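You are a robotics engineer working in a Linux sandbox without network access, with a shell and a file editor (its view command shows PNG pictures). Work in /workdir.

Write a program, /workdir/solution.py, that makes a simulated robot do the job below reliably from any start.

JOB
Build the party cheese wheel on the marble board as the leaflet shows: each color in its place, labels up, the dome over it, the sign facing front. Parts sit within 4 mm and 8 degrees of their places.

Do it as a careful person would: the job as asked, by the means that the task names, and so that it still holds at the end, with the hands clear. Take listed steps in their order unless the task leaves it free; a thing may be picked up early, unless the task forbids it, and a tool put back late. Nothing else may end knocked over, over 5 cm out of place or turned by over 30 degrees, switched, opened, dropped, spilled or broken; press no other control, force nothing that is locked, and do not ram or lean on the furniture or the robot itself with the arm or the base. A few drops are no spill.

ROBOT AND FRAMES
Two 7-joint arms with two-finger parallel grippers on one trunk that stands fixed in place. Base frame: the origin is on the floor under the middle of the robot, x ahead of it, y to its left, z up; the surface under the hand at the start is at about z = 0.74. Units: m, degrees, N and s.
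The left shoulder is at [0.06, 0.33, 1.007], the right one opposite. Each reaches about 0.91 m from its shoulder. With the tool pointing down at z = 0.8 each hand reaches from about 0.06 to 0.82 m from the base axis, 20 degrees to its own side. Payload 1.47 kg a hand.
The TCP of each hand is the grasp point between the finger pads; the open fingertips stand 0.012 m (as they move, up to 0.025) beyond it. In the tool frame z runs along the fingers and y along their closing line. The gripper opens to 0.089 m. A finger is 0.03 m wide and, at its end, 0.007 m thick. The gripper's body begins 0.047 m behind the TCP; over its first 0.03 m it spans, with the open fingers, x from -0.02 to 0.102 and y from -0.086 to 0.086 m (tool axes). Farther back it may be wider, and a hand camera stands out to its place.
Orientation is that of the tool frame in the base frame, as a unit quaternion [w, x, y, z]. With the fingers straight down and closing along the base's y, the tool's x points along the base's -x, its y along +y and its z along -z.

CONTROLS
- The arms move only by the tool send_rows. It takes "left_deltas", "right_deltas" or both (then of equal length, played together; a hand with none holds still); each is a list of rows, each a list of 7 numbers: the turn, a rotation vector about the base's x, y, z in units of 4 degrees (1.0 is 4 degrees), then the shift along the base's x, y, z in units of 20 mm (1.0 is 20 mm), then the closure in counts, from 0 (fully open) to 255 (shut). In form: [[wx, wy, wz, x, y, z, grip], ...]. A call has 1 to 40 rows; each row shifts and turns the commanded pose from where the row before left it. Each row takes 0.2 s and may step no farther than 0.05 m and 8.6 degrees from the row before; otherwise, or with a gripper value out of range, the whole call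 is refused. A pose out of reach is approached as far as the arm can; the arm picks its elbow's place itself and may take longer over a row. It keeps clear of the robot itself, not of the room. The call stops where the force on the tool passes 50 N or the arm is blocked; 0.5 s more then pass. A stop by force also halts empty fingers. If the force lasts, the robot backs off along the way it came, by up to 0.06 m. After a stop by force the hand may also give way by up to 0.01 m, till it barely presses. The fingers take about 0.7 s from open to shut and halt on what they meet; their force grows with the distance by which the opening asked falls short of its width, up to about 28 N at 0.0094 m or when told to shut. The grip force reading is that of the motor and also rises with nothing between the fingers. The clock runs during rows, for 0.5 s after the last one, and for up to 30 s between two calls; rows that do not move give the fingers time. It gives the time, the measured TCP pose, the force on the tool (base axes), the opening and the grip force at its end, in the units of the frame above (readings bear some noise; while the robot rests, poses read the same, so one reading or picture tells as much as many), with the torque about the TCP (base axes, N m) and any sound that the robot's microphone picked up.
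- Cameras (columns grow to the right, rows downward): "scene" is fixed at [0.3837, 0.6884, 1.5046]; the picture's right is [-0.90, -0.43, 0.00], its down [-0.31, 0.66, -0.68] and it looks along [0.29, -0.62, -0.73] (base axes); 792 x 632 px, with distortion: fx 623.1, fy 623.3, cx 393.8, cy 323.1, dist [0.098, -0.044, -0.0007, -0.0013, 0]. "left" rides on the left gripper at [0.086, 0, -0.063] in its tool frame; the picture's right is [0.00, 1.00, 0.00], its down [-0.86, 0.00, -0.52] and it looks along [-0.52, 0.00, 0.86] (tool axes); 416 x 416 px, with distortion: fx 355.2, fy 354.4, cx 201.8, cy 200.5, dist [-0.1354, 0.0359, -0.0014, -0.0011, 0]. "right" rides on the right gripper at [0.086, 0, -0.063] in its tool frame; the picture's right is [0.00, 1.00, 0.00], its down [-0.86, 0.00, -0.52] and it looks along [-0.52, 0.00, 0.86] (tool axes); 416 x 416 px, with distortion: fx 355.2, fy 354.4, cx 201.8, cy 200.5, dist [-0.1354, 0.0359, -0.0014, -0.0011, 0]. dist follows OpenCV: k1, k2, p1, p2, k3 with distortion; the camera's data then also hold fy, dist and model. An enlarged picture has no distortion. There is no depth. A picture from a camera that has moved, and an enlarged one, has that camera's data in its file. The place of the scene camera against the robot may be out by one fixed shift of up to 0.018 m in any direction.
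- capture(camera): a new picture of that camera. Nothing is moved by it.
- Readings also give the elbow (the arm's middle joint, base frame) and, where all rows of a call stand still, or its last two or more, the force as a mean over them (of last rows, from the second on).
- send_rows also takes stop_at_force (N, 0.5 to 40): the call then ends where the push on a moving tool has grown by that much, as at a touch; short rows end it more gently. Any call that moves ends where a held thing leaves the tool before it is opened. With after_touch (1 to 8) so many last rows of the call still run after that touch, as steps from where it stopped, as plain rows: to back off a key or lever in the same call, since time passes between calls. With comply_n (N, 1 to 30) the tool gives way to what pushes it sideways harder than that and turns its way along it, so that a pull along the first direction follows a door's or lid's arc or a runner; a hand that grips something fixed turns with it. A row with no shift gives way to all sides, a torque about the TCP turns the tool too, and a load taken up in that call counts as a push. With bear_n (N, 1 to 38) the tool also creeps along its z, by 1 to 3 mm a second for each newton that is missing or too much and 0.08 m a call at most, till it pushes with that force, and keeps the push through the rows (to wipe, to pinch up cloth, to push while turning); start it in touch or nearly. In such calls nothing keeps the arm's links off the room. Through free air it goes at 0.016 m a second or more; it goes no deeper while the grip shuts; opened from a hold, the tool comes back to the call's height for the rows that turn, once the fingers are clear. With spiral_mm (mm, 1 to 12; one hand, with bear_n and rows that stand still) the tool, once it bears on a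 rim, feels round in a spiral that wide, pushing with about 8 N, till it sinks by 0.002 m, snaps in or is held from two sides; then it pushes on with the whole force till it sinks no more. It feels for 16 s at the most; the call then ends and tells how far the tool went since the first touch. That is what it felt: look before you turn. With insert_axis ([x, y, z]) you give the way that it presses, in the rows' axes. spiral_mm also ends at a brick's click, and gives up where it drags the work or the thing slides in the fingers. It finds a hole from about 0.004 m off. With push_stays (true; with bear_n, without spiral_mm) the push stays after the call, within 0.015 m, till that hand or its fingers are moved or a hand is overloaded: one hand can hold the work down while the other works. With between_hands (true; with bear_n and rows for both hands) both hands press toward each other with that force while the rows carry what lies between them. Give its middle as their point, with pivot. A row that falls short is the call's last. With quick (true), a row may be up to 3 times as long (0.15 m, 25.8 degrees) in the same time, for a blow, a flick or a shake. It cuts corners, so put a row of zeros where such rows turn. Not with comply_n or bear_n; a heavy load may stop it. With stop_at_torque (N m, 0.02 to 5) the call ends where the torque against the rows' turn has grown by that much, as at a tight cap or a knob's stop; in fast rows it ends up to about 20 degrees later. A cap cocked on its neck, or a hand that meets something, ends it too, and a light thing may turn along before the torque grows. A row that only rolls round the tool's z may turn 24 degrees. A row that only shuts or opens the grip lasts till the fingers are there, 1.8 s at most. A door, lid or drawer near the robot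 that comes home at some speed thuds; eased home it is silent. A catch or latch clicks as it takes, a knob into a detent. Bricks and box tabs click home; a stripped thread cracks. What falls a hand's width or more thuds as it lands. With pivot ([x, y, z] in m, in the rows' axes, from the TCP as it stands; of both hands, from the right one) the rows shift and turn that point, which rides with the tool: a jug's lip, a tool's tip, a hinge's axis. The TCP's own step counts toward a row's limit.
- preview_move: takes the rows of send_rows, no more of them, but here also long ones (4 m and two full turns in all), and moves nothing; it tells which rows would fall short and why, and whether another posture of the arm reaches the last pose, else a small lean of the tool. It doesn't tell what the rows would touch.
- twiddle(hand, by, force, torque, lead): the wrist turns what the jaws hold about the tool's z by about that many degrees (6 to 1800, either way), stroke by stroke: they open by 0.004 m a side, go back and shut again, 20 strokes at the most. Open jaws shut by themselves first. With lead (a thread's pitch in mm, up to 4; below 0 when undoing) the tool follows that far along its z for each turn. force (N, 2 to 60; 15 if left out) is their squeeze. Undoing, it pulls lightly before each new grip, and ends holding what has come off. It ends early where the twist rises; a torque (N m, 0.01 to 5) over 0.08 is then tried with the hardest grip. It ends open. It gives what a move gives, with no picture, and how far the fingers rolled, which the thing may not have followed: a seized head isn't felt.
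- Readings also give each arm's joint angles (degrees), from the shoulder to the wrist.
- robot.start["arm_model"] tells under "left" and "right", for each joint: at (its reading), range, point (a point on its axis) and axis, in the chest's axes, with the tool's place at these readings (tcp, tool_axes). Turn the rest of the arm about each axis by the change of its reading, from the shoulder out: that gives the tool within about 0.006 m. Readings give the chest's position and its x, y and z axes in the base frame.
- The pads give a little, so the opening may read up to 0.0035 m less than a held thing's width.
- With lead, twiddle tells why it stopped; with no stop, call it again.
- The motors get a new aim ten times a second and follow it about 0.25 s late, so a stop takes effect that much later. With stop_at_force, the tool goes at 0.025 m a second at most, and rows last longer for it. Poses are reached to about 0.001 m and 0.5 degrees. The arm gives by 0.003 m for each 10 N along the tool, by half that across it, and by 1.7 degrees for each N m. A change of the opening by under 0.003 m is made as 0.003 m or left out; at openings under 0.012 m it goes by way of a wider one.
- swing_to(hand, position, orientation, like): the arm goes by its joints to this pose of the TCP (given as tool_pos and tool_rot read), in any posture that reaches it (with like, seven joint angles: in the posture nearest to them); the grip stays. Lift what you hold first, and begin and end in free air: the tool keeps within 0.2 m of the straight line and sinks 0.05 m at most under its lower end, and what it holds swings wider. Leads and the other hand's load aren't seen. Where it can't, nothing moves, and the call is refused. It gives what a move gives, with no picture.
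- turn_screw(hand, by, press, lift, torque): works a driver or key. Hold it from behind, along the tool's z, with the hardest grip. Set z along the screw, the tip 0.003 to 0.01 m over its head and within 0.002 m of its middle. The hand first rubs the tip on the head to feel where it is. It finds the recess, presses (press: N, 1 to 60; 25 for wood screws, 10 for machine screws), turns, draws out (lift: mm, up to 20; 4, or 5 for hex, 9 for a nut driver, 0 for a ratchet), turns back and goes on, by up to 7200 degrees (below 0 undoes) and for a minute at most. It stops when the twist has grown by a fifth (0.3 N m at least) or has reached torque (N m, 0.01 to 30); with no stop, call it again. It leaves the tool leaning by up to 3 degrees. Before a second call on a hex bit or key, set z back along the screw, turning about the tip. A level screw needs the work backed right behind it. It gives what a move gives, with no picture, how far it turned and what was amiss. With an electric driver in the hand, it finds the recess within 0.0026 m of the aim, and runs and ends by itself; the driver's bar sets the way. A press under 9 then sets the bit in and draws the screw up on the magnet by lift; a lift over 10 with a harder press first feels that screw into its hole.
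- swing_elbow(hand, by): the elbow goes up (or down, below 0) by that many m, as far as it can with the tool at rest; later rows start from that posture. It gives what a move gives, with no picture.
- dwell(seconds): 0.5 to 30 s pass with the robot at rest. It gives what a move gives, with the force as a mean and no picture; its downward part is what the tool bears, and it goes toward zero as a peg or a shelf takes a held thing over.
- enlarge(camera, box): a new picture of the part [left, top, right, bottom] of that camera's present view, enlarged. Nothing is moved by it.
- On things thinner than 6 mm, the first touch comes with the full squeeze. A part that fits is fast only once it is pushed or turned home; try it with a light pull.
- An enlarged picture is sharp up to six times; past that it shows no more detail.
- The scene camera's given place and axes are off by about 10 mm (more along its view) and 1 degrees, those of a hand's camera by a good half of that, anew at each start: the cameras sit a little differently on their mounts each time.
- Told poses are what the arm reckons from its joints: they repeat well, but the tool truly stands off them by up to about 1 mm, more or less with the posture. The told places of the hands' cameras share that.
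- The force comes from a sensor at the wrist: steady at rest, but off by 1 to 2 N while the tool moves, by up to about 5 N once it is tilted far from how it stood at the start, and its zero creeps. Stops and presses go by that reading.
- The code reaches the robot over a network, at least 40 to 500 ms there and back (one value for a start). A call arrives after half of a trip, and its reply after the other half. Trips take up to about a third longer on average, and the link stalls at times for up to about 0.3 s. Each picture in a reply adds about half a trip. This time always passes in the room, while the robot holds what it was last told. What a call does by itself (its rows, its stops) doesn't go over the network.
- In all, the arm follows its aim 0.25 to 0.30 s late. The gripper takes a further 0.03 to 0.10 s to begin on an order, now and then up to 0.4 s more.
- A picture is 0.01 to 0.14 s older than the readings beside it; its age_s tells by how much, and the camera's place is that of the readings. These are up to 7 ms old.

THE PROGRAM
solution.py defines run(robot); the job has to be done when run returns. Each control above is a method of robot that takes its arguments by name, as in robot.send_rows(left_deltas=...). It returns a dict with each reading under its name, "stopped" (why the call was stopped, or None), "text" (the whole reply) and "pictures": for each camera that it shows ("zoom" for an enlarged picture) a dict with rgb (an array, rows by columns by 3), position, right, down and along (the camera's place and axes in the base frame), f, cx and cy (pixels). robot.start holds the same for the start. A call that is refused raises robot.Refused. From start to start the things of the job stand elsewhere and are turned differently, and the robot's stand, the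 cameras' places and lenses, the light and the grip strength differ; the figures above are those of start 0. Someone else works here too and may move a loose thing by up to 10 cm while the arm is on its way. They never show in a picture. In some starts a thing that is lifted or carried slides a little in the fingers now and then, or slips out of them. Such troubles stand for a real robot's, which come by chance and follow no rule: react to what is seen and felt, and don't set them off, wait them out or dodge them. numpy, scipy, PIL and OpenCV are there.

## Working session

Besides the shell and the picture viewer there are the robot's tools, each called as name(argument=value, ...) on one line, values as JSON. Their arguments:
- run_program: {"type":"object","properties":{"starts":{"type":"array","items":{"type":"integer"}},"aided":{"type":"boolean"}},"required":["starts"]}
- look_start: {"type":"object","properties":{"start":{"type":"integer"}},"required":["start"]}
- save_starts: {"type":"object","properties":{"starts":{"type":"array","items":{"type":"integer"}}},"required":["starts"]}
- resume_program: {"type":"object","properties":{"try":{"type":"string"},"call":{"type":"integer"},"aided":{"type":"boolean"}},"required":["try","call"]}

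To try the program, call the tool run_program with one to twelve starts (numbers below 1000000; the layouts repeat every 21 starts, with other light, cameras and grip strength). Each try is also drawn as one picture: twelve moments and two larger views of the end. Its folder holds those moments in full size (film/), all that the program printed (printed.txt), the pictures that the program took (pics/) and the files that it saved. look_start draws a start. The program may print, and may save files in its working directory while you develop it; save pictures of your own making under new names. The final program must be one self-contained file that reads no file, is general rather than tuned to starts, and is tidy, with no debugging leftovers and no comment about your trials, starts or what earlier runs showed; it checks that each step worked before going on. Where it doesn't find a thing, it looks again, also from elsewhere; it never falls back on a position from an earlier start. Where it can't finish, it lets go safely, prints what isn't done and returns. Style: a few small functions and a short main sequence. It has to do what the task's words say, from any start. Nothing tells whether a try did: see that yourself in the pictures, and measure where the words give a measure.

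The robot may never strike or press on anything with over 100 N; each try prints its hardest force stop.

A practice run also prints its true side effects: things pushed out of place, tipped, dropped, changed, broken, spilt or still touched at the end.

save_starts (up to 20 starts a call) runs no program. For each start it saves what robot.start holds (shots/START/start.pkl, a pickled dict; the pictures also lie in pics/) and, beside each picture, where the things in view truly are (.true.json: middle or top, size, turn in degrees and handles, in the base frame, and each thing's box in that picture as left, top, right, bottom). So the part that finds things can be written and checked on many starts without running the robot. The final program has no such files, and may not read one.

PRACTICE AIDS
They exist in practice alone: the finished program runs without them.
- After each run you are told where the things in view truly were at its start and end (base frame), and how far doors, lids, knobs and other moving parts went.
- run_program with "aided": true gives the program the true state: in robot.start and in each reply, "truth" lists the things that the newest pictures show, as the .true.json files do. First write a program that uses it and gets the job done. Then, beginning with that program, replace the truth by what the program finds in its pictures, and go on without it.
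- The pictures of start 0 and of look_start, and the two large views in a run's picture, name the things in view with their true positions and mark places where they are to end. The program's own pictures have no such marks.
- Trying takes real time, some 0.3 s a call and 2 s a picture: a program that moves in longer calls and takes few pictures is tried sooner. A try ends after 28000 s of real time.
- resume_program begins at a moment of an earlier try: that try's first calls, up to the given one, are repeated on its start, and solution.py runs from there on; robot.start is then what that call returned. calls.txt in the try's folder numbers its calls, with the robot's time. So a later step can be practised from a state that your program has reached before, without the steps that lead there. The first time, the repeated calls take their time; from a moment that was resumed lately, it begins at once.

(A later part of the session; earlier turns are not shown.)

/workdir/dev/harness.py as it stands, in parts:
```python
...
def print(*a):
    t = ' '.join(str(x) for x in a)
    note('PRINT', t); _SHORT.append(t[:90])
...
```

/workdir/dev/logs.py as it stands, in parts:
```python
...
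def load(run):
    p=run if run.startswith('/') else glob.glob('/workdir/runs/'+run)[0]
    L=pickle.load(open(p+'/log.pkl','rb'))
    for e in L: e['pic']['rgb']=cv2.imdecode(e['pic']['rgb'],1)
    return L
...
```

run_program(starts=[9,10,11,12,13,14,15,16,17,18,19,20], aided=true)

```text
start 9: the program ran to its end; ended at 812 s after 507 calls; force stops 0; side effects: none; picture: runs/017_start9/film.png
truly, at the start (base frame, m): edam cheese piece middle [0.405, -0.048, 0.762], turned -63.0 degrees; brie cheese piece middle [0.695, 0.206, 0.762], turned -179.0 degrees; sage cheese piece middle [0.555, -0.102, 0.762], turned -95.0 degrees; cheddar cheese piece middle [0.561, 0.259, 0.762], turned 92.0 degrees; pepper cheese piece middle [0.494, 0.428, 0.762], turned 159.0 degrees; swiss cheese piece middle [0.433, -0.305, 0.762], turned 114.0 degrees; wine cheese piece middle [0.61, -0.303, 0.762], turned -116.0 degrees; smoked cheese piece middle [0.618, 0.359, 0.762], turned 22.0 degrees; fig jam jar middle [0.765, -0.168, 0.772], turned -41.0 degrees; cheese dome middle [0.811, 0.376, 0.794], turned -101.0 degrees; sign post middle [0.657, -0.086, 0.798], turned -36.0 degrees; wheel price sign middle [0.719, -0.321, 0.779], turned -93.0 degrees; marble board middle [0.618, 0.055, 0.763], turned -90.0 degrees; sign block middle [0.72, -0.297, 0.751], turned -93.0 degrees
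truly, at the end (base frame, m): brie cheese piece middle [0.562, 0.017, 0.782], turned -45.0 degrees; sage cheese piece middle [0.6, 0.002, 0.782], turned 0.0 degrees; cheddar cheese piece middle [0.639, 0.017, 0.782], turned 45.0 degrees; pepper cheese piece middle [0.654, 0.055, 0.782], turned 90.0 degrees; swiss cheese piece middle [0.639, 0.093, 0.782], turned 135.0 degrees; wine cheese piece middle [0.6, 0.109, 0.782], turned -180.0 degrees; smoked cheese piece middle [0.562, 0.093, 0.782], turned -135.0 degrees; fig jam jar middle [0.6, 0.056, 0.792], turned -92.0 degrees; cheese dome middle [0.601, 0.055, 0.814], turned -177.0 degrees; sign post middle [0.722, 0.055, 0.822], turned -90.0 degrees; wheel price sign middle [0.722, 0.055, 0.897], turned -90.0 degrees
The party wheel is built.

start 10: the program ran to its end; ended at 733 s after 527 calls; force stops 0; side effects: none; picture: runs/017_start10/film.png
truly, at the start (base frame, m): edam cheese piece middle [0.698, -0.202, 0.762], turned -86.0 degrees; brie cheese piece middle [0.737, 0.114, 0.762], turned 96.0 degrees; sage cheese piece middle [0.438, -0.358, 0.762], turned 61.0 degrees; cheddar cheese piece middle [0.536, 0.37, 0.762], turned 6.0 degrees; pepper cheese piece middle [0.421, 0.129, 0.762], turned -101.0 degrees; swiss cheese piece middle [0.546, -0.327, 0.762], turned -158.0 degrees; wine cheese piece middle [0.591, -0.207, 0.762], turned 83.0 degrees; smoked cheese piece middle [0.56, 0.285, 0.762], turned -44.0 degrees; fig jam jar middle [0.431, -0.212, 0.772], turned -18.0 degrees; cheese dome middle [0.802, 0.322, 0.794], turned 43.0 degrees; sign post middle [0.786, -0.398, 0.798], turned 127.0 degrees; wheel price sign middle [0.71, -0.425, 0.779], turned -87.0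 degrees; marble board middle [0.618, -0.045, 0.763], turned -90.0 degrees; sign block middle [0.708, -0.401, 0.751], turned -87.0 degrees
truly, at the end (base frame, m): edam cheese piece middle [0.546, -0.045, 0.782], turned -90.0 degrees; brie cheese piece middle [0.563, -0.083, 0.782], turned -45.0 degrees; sage cheese piece middle [0.601, -0.099, 0.782], turned -1.0 degrees; cheddar cheese piece middle [0.639, -0.083, 0.782], turned 45.0 degrees; pepper cheese piece middle [0.654, -0.045, 0.782], turned 90.0 degrees; swiss cheese piece middle [0.639, -0.006, 0.782], turned 135.0 degrees; wine cheese piece middle [0.6, 0.009, 0.782], turned 179.0 degrees; smoked cheese piece middle [0.563, -0.007, 0.782], turned -135.0 degrees; fig jam jar middle [0.6, -0.045, 0.792], turned -89.0 degrees; cheese dome middle [0.602, -0.045, 0.814], turned 60.0 degrees; sign post middle [0.722, -0.045, 0.822], turned 90.0 degrees; wheel price sign middle [0.72, -0.044, 0.897], turned -90.0 degrees; sign block middle [0.708, -0.401, 0.751], turned -87.0 degrees
The party wheel is built.

start 11: the program ran to its end; ended at 837 s after 512 calls; force stops 0; side effects: none; picture: runs/017_start11/film.png
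truly, at the start (base frame, m): edam cheese piece middle [0.542, -0.501, 0.762], turned -83.0 degrees; brie cheese piece middle [0.648, 0.166, 0.762], turned -6.0 degrees; sage cheese piece middle [0.375, -0.164, 0.762], turned -90.0 degrees; cheddar cheese piece middle [0.488, 0.173, 0.762], turned 11.0 degrees; pepper cheese piece middle [0.386, 0.018, 0.762], turned 101.0 degrees; swiss cheese piece middle [0.541, -0.4, 0.762], turned -167.0 degrees; wine cheese piece middle [0.693, -0.324, 0.762], turned -35.0 degrees; smoked cheese piece middle [0.543, 0.071, 0.762], turned 96.0 degrees; fig jam jar middle [0.545, -0.283, 0.772], turned 153.0 degrees; cheese dome middle [0.758, 0.328, 0.794], turned -112.0 degrees; sign post middle [0.779, 0.073, 0.798], turned -107.0 degrees; wheel price sign middle [0.747, -0.474, 0.779], turned -93.0 degrees; marble board middle [0.618, -0.095, 0.763], turned -90.0 degrees
truly, at the end (base frame, m): edam cheese piece middle [0.546, -0.095, 0.782], turned -90.0 degrees; brie cheese piece middle [0.562, -0.133, 0.782], turned -45.0 degrees; cheddar cheese piece middle [0.639, -0.133, 0.782], turned 45.0 degrees; pepper cheese piece middle [0.654, -0.094, 0.782], turned 90.0 degrees; swiss cheese piece middle [0.639, -0.056, 0.782], turned 135.0 degrees; smoked cheese piece middle [0.561, -0.056, 0.782], turned -135.0 degrees; cheese dome middle [0.6, -0.095, 0.814], turned -174.0 degrees; sign post middle [0.722, -0.095, 0.822], turned -89.0 degrees; wheel price sign middle [0.721, -0.094, 0.897], turned -89.0 degrees
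The party wheel is built.

start 12: the program ran to its end; ended at 851 s after 474 calls; force stops 0; side effects: none; picture: runs/017_start12/film.png
truly, at the start (base frame, m): edam cheese piece middle [0.61, -0.423, 0.762], turned -130.0 degrees; brie cheese piece middle [0.527, 0.168, 0.762], turned -148.0 degrees; sage cheese piece middle [0.372, -0.349, 0.762], turned -21.0 degrees; cheddar cheese piece middle [0.52, 0.018, 0.762], turned -81.0 degrees; pepper cheese piece middle [0.625, 0.061, 0.762], turned 132.0 degrees; swiss cheese piece middle [0.694, -0.315, 0.762], turned -86.0 degrees; wine cheese piece middle [0.502, -0.333, 0.762], turned 88.0 degrees; smoked cheese piece middle [0.755, 0.013, 0.762], turned -67.0 degrees; fig jam jar middle [0.778, -0.319, 0.772], turned -20.0 degrees; cheese dome middle [0.776, 0.165, 0.794], turned -87.0 degrees; sign post middle [0.533, -0.525, 0.798], turned 144.0 degrees; wheel price sign middle [0.747, -0.463, 0.779], turned -114.0 degrees; marble board middle [0.618, -0.145, 0.763], turned -90.0 degrees
truly, at the end (base frame, m): edam cheese piece middle [0.546, -0.145, 0.782], turned -90.0 degrees; brie cheese piece middle [0.562, -0.183, 0.782], turned -45.0 degrees; sage cheese piece middle [0.601, -0.199, 0.782], turned 0.0 degrees; cheddar cheese piece middle [0.639, -0.183, 0.782], turned 45.0 degrees; pepper cheese piece middle [0.654, -0.145, 0.782], turned 90.0 degrees; swiss cheese piece middle [0.639, -0.107, 0.782], turned 135.0 degrees; wine cheese piece middle [0.6, -0.09, 0.782], turned -180.0 degrees; smoked cheese piece middle [0.562, -0.107, 0.782], turned -135.0 degrees; fig jam jar middle [0.601, -0.144, 0.792], turned -90.0 degrees; cheese dome middle [0.6, -0.145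, 0.814], turned -176.0 degrees; sign post middle [0.722, -0.145, 0.822], turned -90.0 degrees; wheel price sign middle [0.721, -0.144, 0.897], turned -90.0 degrees
The party wheel is built.

start 13: the program ran to its end; ended at 707 s after 515 calls; force stops 0; side effects: none; picture: runs/017_start13/film.png
truly, at the start (base frame, m): edam cheese piece middle [0.527, -0.362, 0.762], turned -85.0 degrees; brie cheese piece middle [0.399, -0.073, 0.762], turned -173.0 degrees; sage cheese piece middle [0.554, -0.485, 0.762], turned -150.0 degrees; cheddar cheese piece middle [0.408, 0.163, 0.762], turned -30.0 degrees; pepper cheese piece middle [0.459, 0.072, 0.762], turned 180.0 degrees; swiss cheese piece middle [0.632, -0.297, 0.762], turned -45.0 degrees; wine cheese piece middle [0.438, -0.272, 0.762], turned -159.0 degrees; smoked cheese piece middle [0.67, 0.091, 0.762], turned 23.0 degrees; fig jam jar middle [0.727, -0.26, 0.772], turned -58.0 degrees; cheese dome middle [0.847, 0.23, 0.794], turned -147.0 degrees; sign post middle [0.648, -0.377, 0.798], turned -94.0 degrees; wheel price sign middle [0.761, -0.471, 0.779], turned -79.0 degrees; marble board middle [0.618, -0.095, 0.763], turned -90.0 degrees
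truly, at the end (base frame, m): edam cheese piece middle [0.546, -0.094, 0.782], turned -90.0 degrees; brie cheese piece middle [0.562, -0.133, 0.782], turned -45.0 degrees; sage cheese piece middle [0.601, -0.149, 0.782], turned 0.0 degrees; cheddar cheese piece middle [0.639, -0.133, 0.782], turned 45.0 degrees; pepper cheese piece middle [0.654, -0.095, 0.782], turned 90.0 degrees; swiss cheese piece middle [0.638, -0.056, 0.782], turned 135.0 degrees; wine cheese piece middle [0.6, -0.041, 0.782], turned 180.0 degrees; smoked cheese piece middle [0.562, -0.057, 0.782], turned -135.0 degrees; fig jam jar middle [0.6, -0.094, 0.792], turned -89.0 degrees; cheese dome middle [0.602, -0.095, 0.814], turned 159.0 degrees; sign post middle [0.722, -0.095, 0.822], turned -90.0 degrees; wheel price sign middle [0.721, -0.095, 0.897], turned -90.0 degrees
brie: the hand was stopped as it rose | The party wheel is built.

start 14: the program ran to its end; ended at 861 s after 554 calls; force stops 0; side effects: none; picture: runs/017_start14/film.png
truly, at the start (base frame, m): edam cheese piece middle [0.614, -0.356, 0.762], turned 29.0 degrees; brie cheese piece middle [0.535, 0.172, 0.762], turned 69.0 degrees; sage cheese piece middle [0.865, -0.405, 0.762], turned -60.0 degrees; cheddar cheese piece middle [0.683, 0.243, 0.762], turned -86.0 degrees; pepper cheese piece middle [0.442, 0.301, 0.762], turned 13.0 degrees; swiss cheese piece middle [0.695, -0.224, 0.762], turned -32.0 degrees; wine cheese piece middle [0.485, -0.003, 0.762], turned 166.0 degrees; smoked cheese piece middle [0.651, 0.127, 0.762], turned 56.0 degrees; fig jam jar middle [0.572, -0.259, 0.772], turned 51.0 degrees; cheese dome middle [0.831, 0.271, 0.794], turned -94.0 degrees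; sign post middle [0.682, -0.312, 0.798], turned -83.0 degrees; wheel price sign middle [0.779, -0.391, 0.779], turned -86.0 degrees
truly, at the end (base frame, m): edam cheese piece middle [0.597, -0.045, 0.782], turned -90.0 degrees; brie cheese piece middle [0.612, -0.084, 0.782], turned -45.0 degrees; sage cheese piece middle [0.651, -0.099, 0.782], turned 0.0 degrees; cheddar cheese piece middle [0.689, -0.083, 0.782], turned 45.0 degrees; pepper cheese piece middle [0.705, -0.044, 0.782], turned 90.0 degrees; swiss cheese piece middle [0.688, -0.006, 0.782], turned 135.0 degrees; wine cheese piece middle [0.649, 0.009, 0.782], turned -180.0 degrees; smoked cheese piece middle [0.612, -0.007, 0.782], turned -135.0 degrees; fig jam jar middle [0.651, -0.044, 0.792], turned -90.0 degrees; cheese dome middle [0.651, -0.046, 0.814], turned -93.0 degrees; sign post middle [0.772, -0.045, 0.822], turned -90.0 degrees; wheel price sign middle [0.771, -0.045, 0.897], turned -90.0 degrees
The party wheel is built.

start 15: the program ran to its end; ended at 822 s after 531 calls; force stops 0; side effects: none; picture: runs/017_start15/film.png
truly, at the start (base frame, m): edam cheese piece middle [0.578, -0.235, 0.762], turned 15.0 degrees; brie cheese piece middle [0.541, 0.175, 0.762], turned -155.0 degrees; sage cheese piece middle [0.514, -0.37, 0.762], turned -60.0 degrees; cheddar cheese piece middle [0.634, 0.172, 0.762], turned 109.0 degrees; pepper cheese piece middle [0.395, 0.096, 0.762], turned 161.0 degrees; swiss cheese piece middle [0.334, -0.17, 0.762], turned 8.0 degrees; wine cheese piece middle [0.491, -0.161, 0.762], turned 114.0 degrees; smoked cheese piece middle [0.537, 0.281, 0.762], turned 147.0 degrees; fig jam jar middle [0.662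, -0.417, 0.772], turned 161.0 degrees; cheese dome middle [0.821, 0.292, 0.794], turned -93.0 degrees; sign post middle [0.666, -0.288, 0.798], turned 0.0 degrees; wheel price sign middle [0.74, -0.331, 0.779], turned -91.0 degrees; marble board middle [0.618, 0.005, 0.763], turned -90.0 degrees
truly, at the end (base frame, m): edam cheese piece middle [0.547, 0.005, 0.782], turned -90.0 degrees; brie cheese piece middle [0.562, -0.034, 0.782], turned -45.0 degrees; sage cheese piece middle [0.6, -0.049, 0.782], turned 0.0 degrees; cheddar cheese piece middle [0.639, -0.033, 0.782], turned 45.0 degrees; pepper cheese piece middle [0.655, 0.006, 0.782], turned 90.0 degrees; swiss cheese piece middle [0.638, 0.043, 0.782], turned 135.0 degrees; wine cheese piece middle [0.601, 0.06, 0.782], turned 179.0 degrees; smoked cheese piece middle [0.563, 0.042, 0.782], turned -135.0 degrees; fig jam jar middle [0.6, 0.005, 0.792], turned -91.0 degrees; cheese dome middle [0.601, 0.005, 0.814], turned -86.0 degrees; sign post middle [0.722, 0.005, 0.822], turned 90.0 degrees; wheel price sign middle [0.72, 0.005, 0.897], turned -90.0 degrees
cheddar: the hand was stopped as it rose | The party wheel is built.

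start 16: the program ran to its end; ended at 849 s after 645 calls; force stops 0; side effects: none; picture: runs/017_start16/film.png
truly, at the start (base frame, m): edam cheese piece middle [0.464, -0.345, 0.762], turned -58.0 degrees; brie cheese piece middle [0.577, 0.252, 0.762], turned -175.0 degrees; sage cheese piece middle [0.75, -0.243, 0.762], turned 8.0 degrees; cheddar cheese piece middle [0.63, 0.164, 0.762], turned -69.0 degrees; pepper cheese piece middle [0.469, -0.1, 0.762], turned 142.0 degrees; swiss cheese piece middle [0.577, -0.315, 0.762], turned -161.0 degrees; wine cheese piece middle [0.452, -0.249, 0.762], turned 57.0 degrees; smoked cheese piece middle [0.487, 0.083, 0.762], turned -7.0 degrees; fig jam jar middle [0.887, -0.385, 0.772], turned -24.0 degrees; cheese dome middle [0.847, 0.353, 0.794], turned -63.0 degrees; sign post middle [0.617, -0.219, 0.798], turned 165.0 degrees; wheel price sign middle [0.761, -0.388, 0.779], turned -82.0 degrees; marble board middle [0.668, -0.045, 0.763], turned -90.0 degrees
truly, at the end (base frame, m): edam cheese piece middle [0.596, -0.045, 0.782], turned -90.0 degrees; brie cheese piece middle [0.612, -0.083, 0.782], turned -45.0 degrees; sage cheese piece middle [0.65, -0.1, 0.782], turned 0.0 degrees; cheddar cheese piece middle [0.69, -0.084, 0.782], turned 45.0 degrees; pepper cheese piece middle [0.705, -0.044, 0.782], turned 90.0 degrees; swiss cheese piece middle [0.689, -0.006, 0.782], turned 135.0 degrees; wine cheese piece middle [0.649, 0.01, 0.782], turned -180.0 degrees; smoked cheese piece middle [0.612, -0.007, 0.782], turned -135.0 degrees; fig jam jar middle [0.651, -0.045, 0.792], turned -88.0 degrees; cheese dome middle [0.65, -0.045, 0.814], turned -62.0 degrees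; sign post middle [0.772, -0.045, 0.822], turned 90.0 degrees; wheel price sign middle [0.771, -0.045, 0.897], turned -90.0 degrees
edam: it is no longer where it was | jar: it does not go in | The party wheel is built.

start 17: the program ran to its end; ended at 725 s after 479 calls; force stops 0; side effects: none; picture: runs/017_start17/film.png
truly, at the start (base frame, m): edam cheese piece middle [0.7, -0.173, 0.762], turned 34.0 degrees; brie cheese piece middle [0.688, 0.262, 0.762], turned -81.0 degrees; sage cheese piece middle [0.457, -0.187, 0.762], turned 77.0 degrees; cheddar cheese piece middle [0.587, 0.351, 0.762], turned -6.0 degrees; pepper cheese piece middle [0.632, 0.162, 0.762], turned 172.0 degrees; swiss cheese piece middle [0.554, -0.171, 0.762], turned 100.0 degrees; wine cheese piece middle [0.531, -0.291, 0.762], turned -120.0 degrees; smoked cheese piece middle [0.367, 0.138, 0.762], turned -29.0 degrees; fig jam jar middle [0.791, -0.357, 0.772], turned -82.0 degrees; cheese dome middle [0.833, 0.319, 0.794], turned -90.0 degrees; sign post middle [0.632, -0.303, 0.798], turned -172.0 degrees; wheel price sign middle [0.697, -0.334, 0.779], turned -91.0 degrees; marble board middle [0.618, 0.005, 0.763], turned -90.0 degrees; sign block middle [0.696, -0.31, 0.751], turned -91.0 degrees
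truly, at the end (base frame, m): edam cheese piece middle [0.546, 0.004, 0.782], turned -90.0 degrees; brie cheese piece middle [0.562, -0.033, 0.782], turned -45.0 degrees; sage cheese piece middle [0.6, -0.048, 0.782], turned 0.0 degrees; cheddar cheese piece middle [0.638, -0.033, 0.782], turned 45.0 degrees; pepper cheese piece middle [0.655, 0.005, 0.782], turned 90.0 degrees; swiss cheese piece middle [0.638, 0.043, 0.782], turned 135.0 degrees; wine cheese piece middle [0.6, 0.06, 0.782], turned 180.0 degrees; smoked cheese piece middle [0.562, 0.044, 0.782], turned -135.0 degrees; fig jam jar middle [0.6, 0.006, 0.792], turned -89.0 degrees; cheese dome middle [0.601, 0.005, 0.814], turned -91.0 degrees; sign post middle [0.722, 0.005, 0.822], turned -90.0 degrees; wheel price sign middle [0.721, 0.005, 0.897], turned -90.0 degrees; sign block middle [0.695, -0.311, 0.751], turned -91.0 degrees
The party wheel is built.

start 18: the program ran to its end; ended at 694 s after 507 calls; force stops 0; side effects: none; picture: runs/017_start18/film.png
truly, at the start (base frame, m): edam cheese piece middle [0.709, -0.366, 0.762], turned 48.0 degrees; brie cheese piece middle [0.656, 0.171, 0.762], turned -64.0 degrees; sage cheese piece middle [0.578, -0.346, 0.762], turned -39.0 degrees; cheddar cheese piece middle [0.439, 0.303, 0.762], turned 53.0 degrees; pepper cheese piece middle [0.555, 0.197, 0.762], turned -69.0 degrees; swiss cheese piece middle [0.512, -0.203, 0.762], turned -23.0 degrees; wine cheese piece middle [0.485, 0.006, 0.762], turned 124.0 degrees; smoked cheese piece middle [0.591, 0.291, 0.762], turned -98.0 degrees; fig jam jar middle [0.421, -0.229, 0.772], turned -119.0 degrees; cheese dome middle [0.786, 0.357, 0.794], turned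 -101.0 degrees; sign post middle [0.695, -0.457, 0.798], turned -21.0 degrees; wheel price sign middle [0.694, -0.224, 0.779], turned -69.0 degrees; sign block middle [0.684, -0.202, 0.751], turned -69.0 degrees; marble board middle [0.668, 0.005, 0.763], turned -90.0 degrees
truly, at the end (base frame, m): brie cheese piece middle [0.612, -0.034, 0.782], turned -45.0 degrees; sage cheese piece middle [0.65, -0.048, 0.782], turned 0.0 degrees; cheddar cheese piece middle [0.689, -0.033, 0.782], turned 45.0 degrees; pepper cheese piece middle [0.705, 0.005, 0.782], turned 90.0 degrees; swiss cheese piece middle [0.69, 0.044, 0.782], turned 135.0 degrees; wine cheese piece middle [0.65, 0.059, 0.782], turned 180.0 degrees; smoked cheese piece middle [0.612, 0.043, 0.782], turned -135.0 degrees; fig jam jar middle [0.65, 0.005, 0.792], turned -91.0 degrees; cheese dome middle [0.651, 0.005, 0.814], turned -101.0 degrees; sign post middle [0.772, 0.005, 0.822], turned -90.0 degrees; wheel price sign middle [0.771, 0.004, 0.897], turned -90.0 degrees
dome: it is no longer where it was | The party wheel is built.

start 19: the program ran to its end; ended at 750 s after 513 calls; force stops 0; side effects: none; picture: runs/017_start19/film.png
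truly, at the start (base frame, m): edam cheese piece middle [0.533, -0.287, 0.762], turned 164.0 degrees; brie cheese piece middle [0.628, 0.095, 0.762], turned -84.0 degrees; sage cheese piece middle [0.636, -0.315, 0.762], turned -51.0 degrees; cheddar cheese piece middle [0.491, 0.085, 0.762], turned 31.0 degrees; pepper cheese piece middle [0.615, 0.211, 0.762], turned -66.0 degrees; swiss cheese piece middle [0.638, -0.431, 0.762], turned 102.0 degrees; wine cheese piece middle [0.384, -0.162, 0.762], turned -148.0 degrees; smoked cheese piece middle [0.529, 0.331, 0.762], turned 20.0 degrees; fig jam jar middle [0.779, -0.268, 0.772], turned 126.0 degrees; cheese dome middle [0.813, 0.292, 0.794], turned 20.0 degrees; sign post middle [0.612, -0.503, 0.798], turned 39.0 degrees; wheel price sign middle [0.735, -0.42, 0.779], turned -117.0 degrees; marble board middle [0.618, -0.095, 0.763], turned -90.0 degrees
truly, at the end (base frame, m): brie cheese piece middle [0.562, -0.133, 0.782], turned -45.0 degrees; cheddar cheese piece middle [0.638, -0.133, 0.782], turned 45.0 degrees; pepper cheese piece middle [0.655, -0.096, 0.782], turned 90.0 degrees; swiss cheese piece middle [0.639, -0.057, 0.782], turned 135.0 degrees; wine cheese piece middle [0.6, -0.04, 0.782], turned -180.0 degrees; smoked cheese piece middle [0.562, -0.057, 0.782], turned -135.0 degrees; fig jam jar middle [0.6, -0.095, 0.792], turned -90.0 degrees; cheese dome middle [0.601, -0.094, 0.814], turned 22.0 degrees; sign post middle [0.722, -0.095, 0.822], turned 90.0 degrees; wheel price sign middle [0.721, -0.095, 0.897], turned -90.0 degrees
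swiss: it is no longer where it was | The party wheel is built.

start 20: the program ran to its end; ended at 1196 s after 730 calls; force stops 0; side effects: none; picture: runs/017_start20/film.png
truly, at the start (base frame, m): edam cheese piece middle [0.556, -0.184, 0.762], turned -94.0 degrees; brie cheese piece middle [0.56, 0.176, 0.762], turned 98.0 degrees; sage cheese piece middle [0.418, -0.193, 0.762], turned 121.0 degrees; cheddar cheese piece middle [0.443, 0.003, 0.762], turned 91.0 degrees; pepper cheese piece middle [0.613, 0.277, 0.762], turned -82.0 degrees; swiss cheese piece middle [0.522, -0.285, 0.762], turned 19.0 degrees; wine cheese piece middle [0.549, -0.395, 0.762], turned 3.0 degrees; smoked cheese piece middle [0.442, 0.174, 0.762], turned 136.0 degrees; fig jam jar middle [0.809, -0.395, 0.772], turned -68.0 degrees; cheese dome middle [0.779, 0.317, 0.794], turned -85.0 degrees; sign post middle [0.781, -0.07, 0.798], turned -179.0 degrees; wheel price sign middle [0.691, -0.354, 0.779], turned -88.0 degrees; marble board middle [0.618, 0.005, 0.763], turned -90.0 degrees; sign block middle [0.689, -0.33, 0.751], turned -88.0 degrees
truly, at the end (base frame, m): brie cheese piece middle [0.56, -0.033, 0.782], turned -45.0 degrees; sage cheese piece middle [0.6, -0.048, 0.782], turned 0.0 degrees; cheddar cheese piece middle [0.64, -0.033, 0.782], turned 45.0 degrees; pepper cheese piece middle [0.656, 0.005, 0.782], turned 90.0 degrees; swiss cheese piece middle [0.639, 0.045, 0.782], turned 136.0 degrees; wine cheese piece middle [0.6, 0.058, 0.782], turned -180.0 degrees; smoked cheese piece middle [0.562, 0.043, 0.782], turned -135.0 degrees; fig jam jar middle [0.6, 0.005, 0.792], turned -92.0 degrees; cheese dome middle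 [0.601, 0.006, 0.814], turned -84.0 degrees; sign post middle [0.722, 0.006, 0.822], turned -90.0 degrees; wheel price sign middle [0.721, 0.006, 0.897], turned -90.0 degrees
jar: it does not go in | jar: it does not go in | The party wheel is built.
```

```bash
cd /workdir/dev && cat > t_check.py <<'EOF'
# final errors from the last truth seen in aided logs
import pickle,glob,sys,numpy as np
A=dict(swiss=45,pepper=0,cheddar=-45,sage=-90,brie=-135,edam=180,smoked=135,wine=90)
w=lambda a:(a+180)%360-180
for p in sorted(glob.glob('/workdir/runs/'+sys.argv[1]),key=lambda p:int(p.split('start')[1])):
    T={}
    for e in pickle.load(open(p+'/log.pkl','rb')):
        for t in e['truth'] or []: T[t['name']]=t
    b=np.array(T['marble board']['centre'][:2])-[.018,0]; out=[]
    for n,t in T.items():
        k=n.split()[0]; c=np.array(t['centre'])
        if k in A: g=[*(b+.054*np.array([np.cos(np.radians(A[k])),np.sin(np.radians(A[k]))])),.782]; a=w(t['yaw']-90-A[k])
        elif k=='fig': g=[*b,.792]; a=w(t['yaw']+90)
        elif k=='cheese': g=[*b,.814]; a=0
        elif n=='sign post': g=[b[0]+.122,b[1],.822]; a=w(2*(t['yaw']+90))/2
        elif k=='wheel': g=[b[0]+.122,b[1],.897]; a=w(t['yaw']+90)
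        else: continue
        out.append((np.linalg.norm(c-g)*1000,abs(a),t['tilt'],k))
    print(p.split('/')[-1],len(out),'dist %.1f %s'%max((o[0],o[3]) for o in out),'yaw %.0f %s'%max((o[1],o[3]) for o in out),'tilt %.0f %s'%max((o[2],o[3]) for o in out))
EOF
python3 t_check.py '017*'; cd ../runs; for d in 017*; do echo "== $d"; grep "lowered" $d/notes.txt | awk '$5>2.5+$6*1000' | cut -c1-100; grep "PRINT\|STOPPED\|REFUSED\|SOUND" $d/notes.txt | cut -c1-150; done
```

```text
017_start9 12 dist 1.0 fig yaw 2 fig tilt 0 wine
017_start10 12 dist 2.2 wheel yaw 1 wine tilt 4 wheel
017_start11 12 dist 1.4 wheel yaw 1 wheel tilt 3 wheel
017_start12 12 dist 1.4 wheel yaw 0 wine tilt 2 wheel
017_start13 12 dist 2.0 cheese yaw 1 fig tilt 2 wheel
017_start14 12 dist 1.4 fig yaw 0 wine tilt 3 wheel
017_start15 12 dist 2.0 wheel yaw 1 wine tilt 4 wheel
017_start16 12 dist 2.0 cheddar yaw 2 fig tilt 1 wheel
017_start17 12 dist 1.0 edam yaw 1 fig tilt 2 wheel
017_start18 12 dist 2.0 swiss yaw 1 fig tilt 2 wheel
017_start19 12 dist 1.4 edam yaw 0 wine tilt 3 wheel
017_start20 12 dist 2.0 pepper yaw 2 fig tilt 2 wheel
== 017_start10
[c527 p117] PRINT The party wheel is built.
== 017_start11
[c512 p114] PRINT The party wheel is built.
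== 017_start12
[c474 p108] PRINT The party wheel is built.
== 017_start13
[c224 p54] STOPPED send_rows stopped in row 5 (left hand): the held thing left the tool; the commanded pose is now the measured one
[c224 p54] PRINT brie: the hand was stopped as it rose
[c515 p115] PRINT The party wheel is built.
== 017_start14
[c554 p125] PRINT The party wheel is built.
== 017_start15
[c174 p44] STOPPED send_rows stopped in row 5 (left hand): the held thing left the tool; the commanded pose is now the measured one
[c174 p44] PRINT cheddar: the hand was stopped as it rose
[c531 p115] PRINT The party wheel is built.
== 017_start16
[c414 p88] lowered jar 9.632 0 [0.2, 0.6, 0.7]
[c427 p89] lowered jar 9.584 0 [-0.2, 0.8, 0.5]
[c437 p90] lowered jar 9.693 0 [-0.1, 0.5, 0.7]
[c447 p91] lowered jar 9.86 0 [0.1, 0.4, 0.6]
[c458 p92] lowered jar 9.821 0 [0.3, 0.8, 0.6]
[c468 p93] lowered jar 9.484 0 [0.5, 0.7, 0.7]
[c281 p64] PRINT edam: it is no longer where it was
[c469 p93] PRINT jar: it does not go in
[c645 p133] PRINT The party wheel is built.
== 017_start17
[c479 p109] PRINT The party wheel is built.
== 017_start18
[c392 p90] PRINT dome: it is no longer where it was
[c507 p113] PRINT The party wheel is built.
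== 017_start19
[c101 p34] PRINT swiss: it is no longer where it was
[c513 p118] PRINT The party wheel is built.
== 017_start20
[c401 p83] lowered jar 8.512 0 [-1.3, -0.6, 0.4]
[c410 p84] lowered jar 37.31 0 [-1.2, -0.3, 0.9]
[c418 p85] lowered jar 36.36 0 [-0.9, -0.1, 0.7]
[c426 p86] lowered jar 36.76 0 [-1.2, -0.3, 0.7]
[c434 p87] lowered jar 36.53 0 [-1.4, 0.0, 0.5]
[c442 p88] lowered jar 36.31 0 [-1.4, -0.2, 0.5]
[c495 p98] lowered jar 9.737 0 [-0.9, -0.4, 0.5]
[c508 p99] lowered jar 10.09 0 [-0.8, -0.2, 0.2]
[c519 p100] lowered jar 9.564 0 [-0.7, -0.5, 0.4]
[c531 p101] lowered jar 10.05 0 [-0.9, -0.2, 0.0]
[c543 p102] lowered jar 9.302 0 [-0.5, -0.3, 0.4]
[c555 p103] lowered jar 9.433 0 [-0.3, -0.3, 0.4]
[c443 p88] PRINT jar: it does not go in
[c556 p103] PRINT jar: it does not go in
[c730 p144] PRINT The party wheel is built.
== 017_start9
[c507 p113] PRINT The party wheel is built.
```

```bash
cd /workdir/runs; grep -n "jar\|base board" 017_start20/notes.txt | sed -n '9,75p' | cut -c1-200
```

```text
127:[c373 p79] inspect jar 3 0.8377 0.8668 <808.2 -394.8 740.3 yaw -12.9 tilt 0.0> <808.0 -394.8 740.5 yaw -23.5 tilt 0.1>
128:[c373 p79] jar label 3 <808.2 -394.8 740.3 yaw -158.0 tilt 0.0>
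129:[c373 p79] plan jar right 1 5.146 148 0.044 <800.1 -398.1 813.9 yaw -158.0 lean 30/0> <599.4 5.1 760.0 yaw -179.9 tilt 0.0>
130:[c378 p80] locate jar 0.8968 <807.4 -395.1 740.1 yaw -158.0 tilt 0.0>
131:[c381 p81] locate jar 0.8807 <808.0 -394.9 740.2 yaw -158.0 tilt 0.1>
132:[c385 p81] gripped jar 0.0437 0.044
133:[c387 p82] in hand jar 0.8699 0.9552 0.8699 [-0.0, -0.0, 0.0] [0.0, -0.0, -0.0]
134:[c394 p83] in hand jar 0.7237 0.9277 0.9236 [-10.1494, -0.4217, -4.0439] [0.4643, -9.67, 0.8508]
135:[c394 p83] base board 0.9349 <599.2 5.2 739.8 yaw 0.0 tilt 0.0>
137:[c401 p83] lowered jar 8.512 0 [-1.3, -0.6, 0.4]
138:[c406 p84] in hand jar 0.815 0.9272 0.9272 [-4.0269, -0.1496, -5.5648] [0.0131, -7.1165, 0.1215]
139:[c406 p84] base board 0.9284 <599.5 5.6 739.7 yaw 0.1 tilt 0.0>
140:[c410 p84] lowered jar 37.31 0 [-1.2, -0.3, 0.9]
141:[c414 p85] in hand jar 0.8861 0.9076 0.8861 [0.0, 0.0, -0.0] [-0.0, -0.0, -0.0]
142:[c414 p85] base board 0.9517 <599.1 5.1 739.7 yaw 0.2 tilt 0.0>
143:[c418 p85] lowered jar 36.36 0 [-0.9, -0.1, 0.7]
144:[c422 p86] in hand jar 0.879 0.879 0.879 [-0.0, -0.0, -0.0] [-0.0, 0.0, 0.0]
145:[c422 p86] base board 0.9456 <598.7 5.4 739.5 yaw 0.0 tilt 0.0>
146:[c426 p86] lowered jar 36.76 0 [-1.2, -0.3, 0.7]
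147:[c430 p87] in hand jar 0.8602 0.8803 0.8602 [-0.0, -0.0, -0.0] [-0.0, 0.0, -0.0]
148:[c430 p87] base board 0.9387 <598.9 5.3 739.6 yaw 0.1 tilt 0.0>
149:[c434 p87] lowered jar 36.53 0 [-1.4, 0.0, 0.5]
150:[c438 p88] in hand jar 0.8637 0.8661 0.8637 [-0.0, -0.0, -0.0] [-0.0, 0.0, -0.0]
151:[c438 p88] base board 0.9361 <598.8 5.1 739.6 yaw 0.0 tilt 0.0>
152:[c442 p88] lowered jar 36.31 0 [-1.4, -0.2, 0.5]
153:[c443 p88] PRINT jar: it does not go in
157:[c470 p94] inspect jar 3 0.8268 0.8253 <826.8 -389.4 739.9 yaw 27.5 tilt 0.0> <826.9 -389.6 739.9 yaw 28.6 tilt 0.3>
158:[c470 p94] jar label 3 <826.8 -389.4 739.9 yaw -162.0 tilt 0.0>
159:[c470 p94] plan jar right 1 5.165 92 0.044 <818.1 -389.9 813.6 yaw -177.0 lean 30/0> <598.8 5.1 760.0 yaw -180.0 tilt 0.0>
160:[c475 p95] locate jar 0.9069 <826.7 -389.7 739.9 yaw -162.0 tilt 0.0>
161:[c478 p96] locate jar 0.8761 <827.0 -389.8 740.0 yaw -162.0 tilt 0.1>
162:[c482 p96] gripped jar 0.043 0.044
163:[c484 p97] in hand jar 0.5379 0.9598 0.923 [-1.6424, 0.4197, -2.009] [0.056, -1.6275, -0.5811]
164:[c490 p98] in hand jar 0.6942 0.8751 0.8751 [-7.05, -0.1767, -3.3834] [0.1426, -7.5306, 0.4244]
165:[c490 p98] base board 0.9263 <598.4 4.8 740.2 yaw 0.1 tilt 0.0>
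166:[c495 p98] lowered jar 9.737 0 [-0.9, -0.4, 0.5]
167:[c500 p99] in hand jar 0.9065 0.9253 0.9065 [-0.0, -0.0, -0.0] [0.0, 0.0, 0.0]
168:[c500 p99] base board 0.9397 <599.2 5.0 739.5 yaw 0.0 tilt 0.0>
169:[c508 p99] lowered jar 10.09 0 [-0.8, -0.2, 0.2]
170:[c513 p100] in hand jar 0.9043 0.9174 0.9043 [-0.0, 0.0, -0.0] [0.0, 0.0, 0.0]
171:[c513 p100] base board 0.9301 <598.9 5.4 739.7 yaw 0.0 tilt 0.0>
172:[c519 p100] lowered jar 9.564 0 [-0.7, -0.5, 0.4]
173:[c524 p101] in hand jar 0.8931 0.9312 0.8931 [0.0, 0.0, 0.0] [-0.0, -0.0, 0.0]
174:[c524 p101] base board 0.9418 <599.1 5.8 739.6 yaw 0.0 tilt 0.0>
175:[c531 p101] lowered jar 10.05 0 [-0.9, -0.2, 0.0]
176:[c536 p102] in hand jar 0.869 0.9214 0.9214 [1.6749, -0.3225, 1.9163] [0.1059, 2.8876, 0.1581]
177:[c536 p102] base board 0.9394 <598.8 5.4 739.6 yaw 0.0 tilt 0.0>
178:[c543 p102] lowered jar 9.302 0 [-0.5, -0.3, 0.4]
179:[c548 p103] in hand jar 0.8702 0.9194 0.9021 [0.1374, -0.0438, 0.3928] [0.0708, 0.3396, 0.0873]
180:[c548 p103] base board 0.9134 <598.9 5.1 739.6 yaw 0.1 tilt 0.0>
181:[c555 p103] lowered jar 9.433 0 [-0.3, -0.3, 0.4]
182:[c556 p103] PRINT jar: it does not go in
185:[c581 p109] inspect jar 3 0.821 0.8347 <829.3 -389.3 740.2 yaw 5.0 tilt 0.1> <829.4 -389.3 740.1 yaw 4.4 tilt 0.3>
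186:[c581 p109] jar label 3 <829.3 -389.3 740.2 yaw -162.0 tilt 0.0>
187:[c581 p109] plan jar right 1 5.235 86 0.044 <821.0 -392.0 813.8 yaw -162.0 lean 30/0> <598.9 5.1 760.0 yaw -179.9 tilt 0.0>
188:[c586 p110] locate jar 0.9109 <828.7 -389.9 740.0 yaw -162.0 tilt 0.0>
189:[c589 p111] locate jar 0.9032 <828.9 -389.8 740.2 yaw -162.0 tilt 0.0>
190:[c591 p111] gripped jar 0.0437 0.044
191:[c593 p112] in hand jar 0.8749 0.9643 0.8749 [-0.0, 0.0, 0.0] [-0.0, -0.0, 0.0]
192:[c599 p113] in hand jar 0.6797 0.8721 0.833 [1.0986, 0.3266, 0.1734] [0.04, 0.744, -0.2141]
193:[c599 p113] base board 0.9067 <599.3 5.3 739.9 yaw 0.0 tilt 0.0>
194:[c605 p113] lowered jar 0.7437 0 [-0.5, -0.2, 0.7]
195:[c608 p114] locate jar 0.831 <600.4 5.1 760.1 yaw -180.0 tilt 0.1>
204:[c623 p123] locate jar 0.9059 <598.6 5.3 760.2 yaw -180.0 tilt 0.1>
211:[c643 p127] base board 0.7433 <599.9 5.0 739.8 yaw -0.2 tilt 0.0>
220:[c671 p132] base board 0.8271 <600.0 4.9 739.8 yaw 0.0 tilt 0.0>
```

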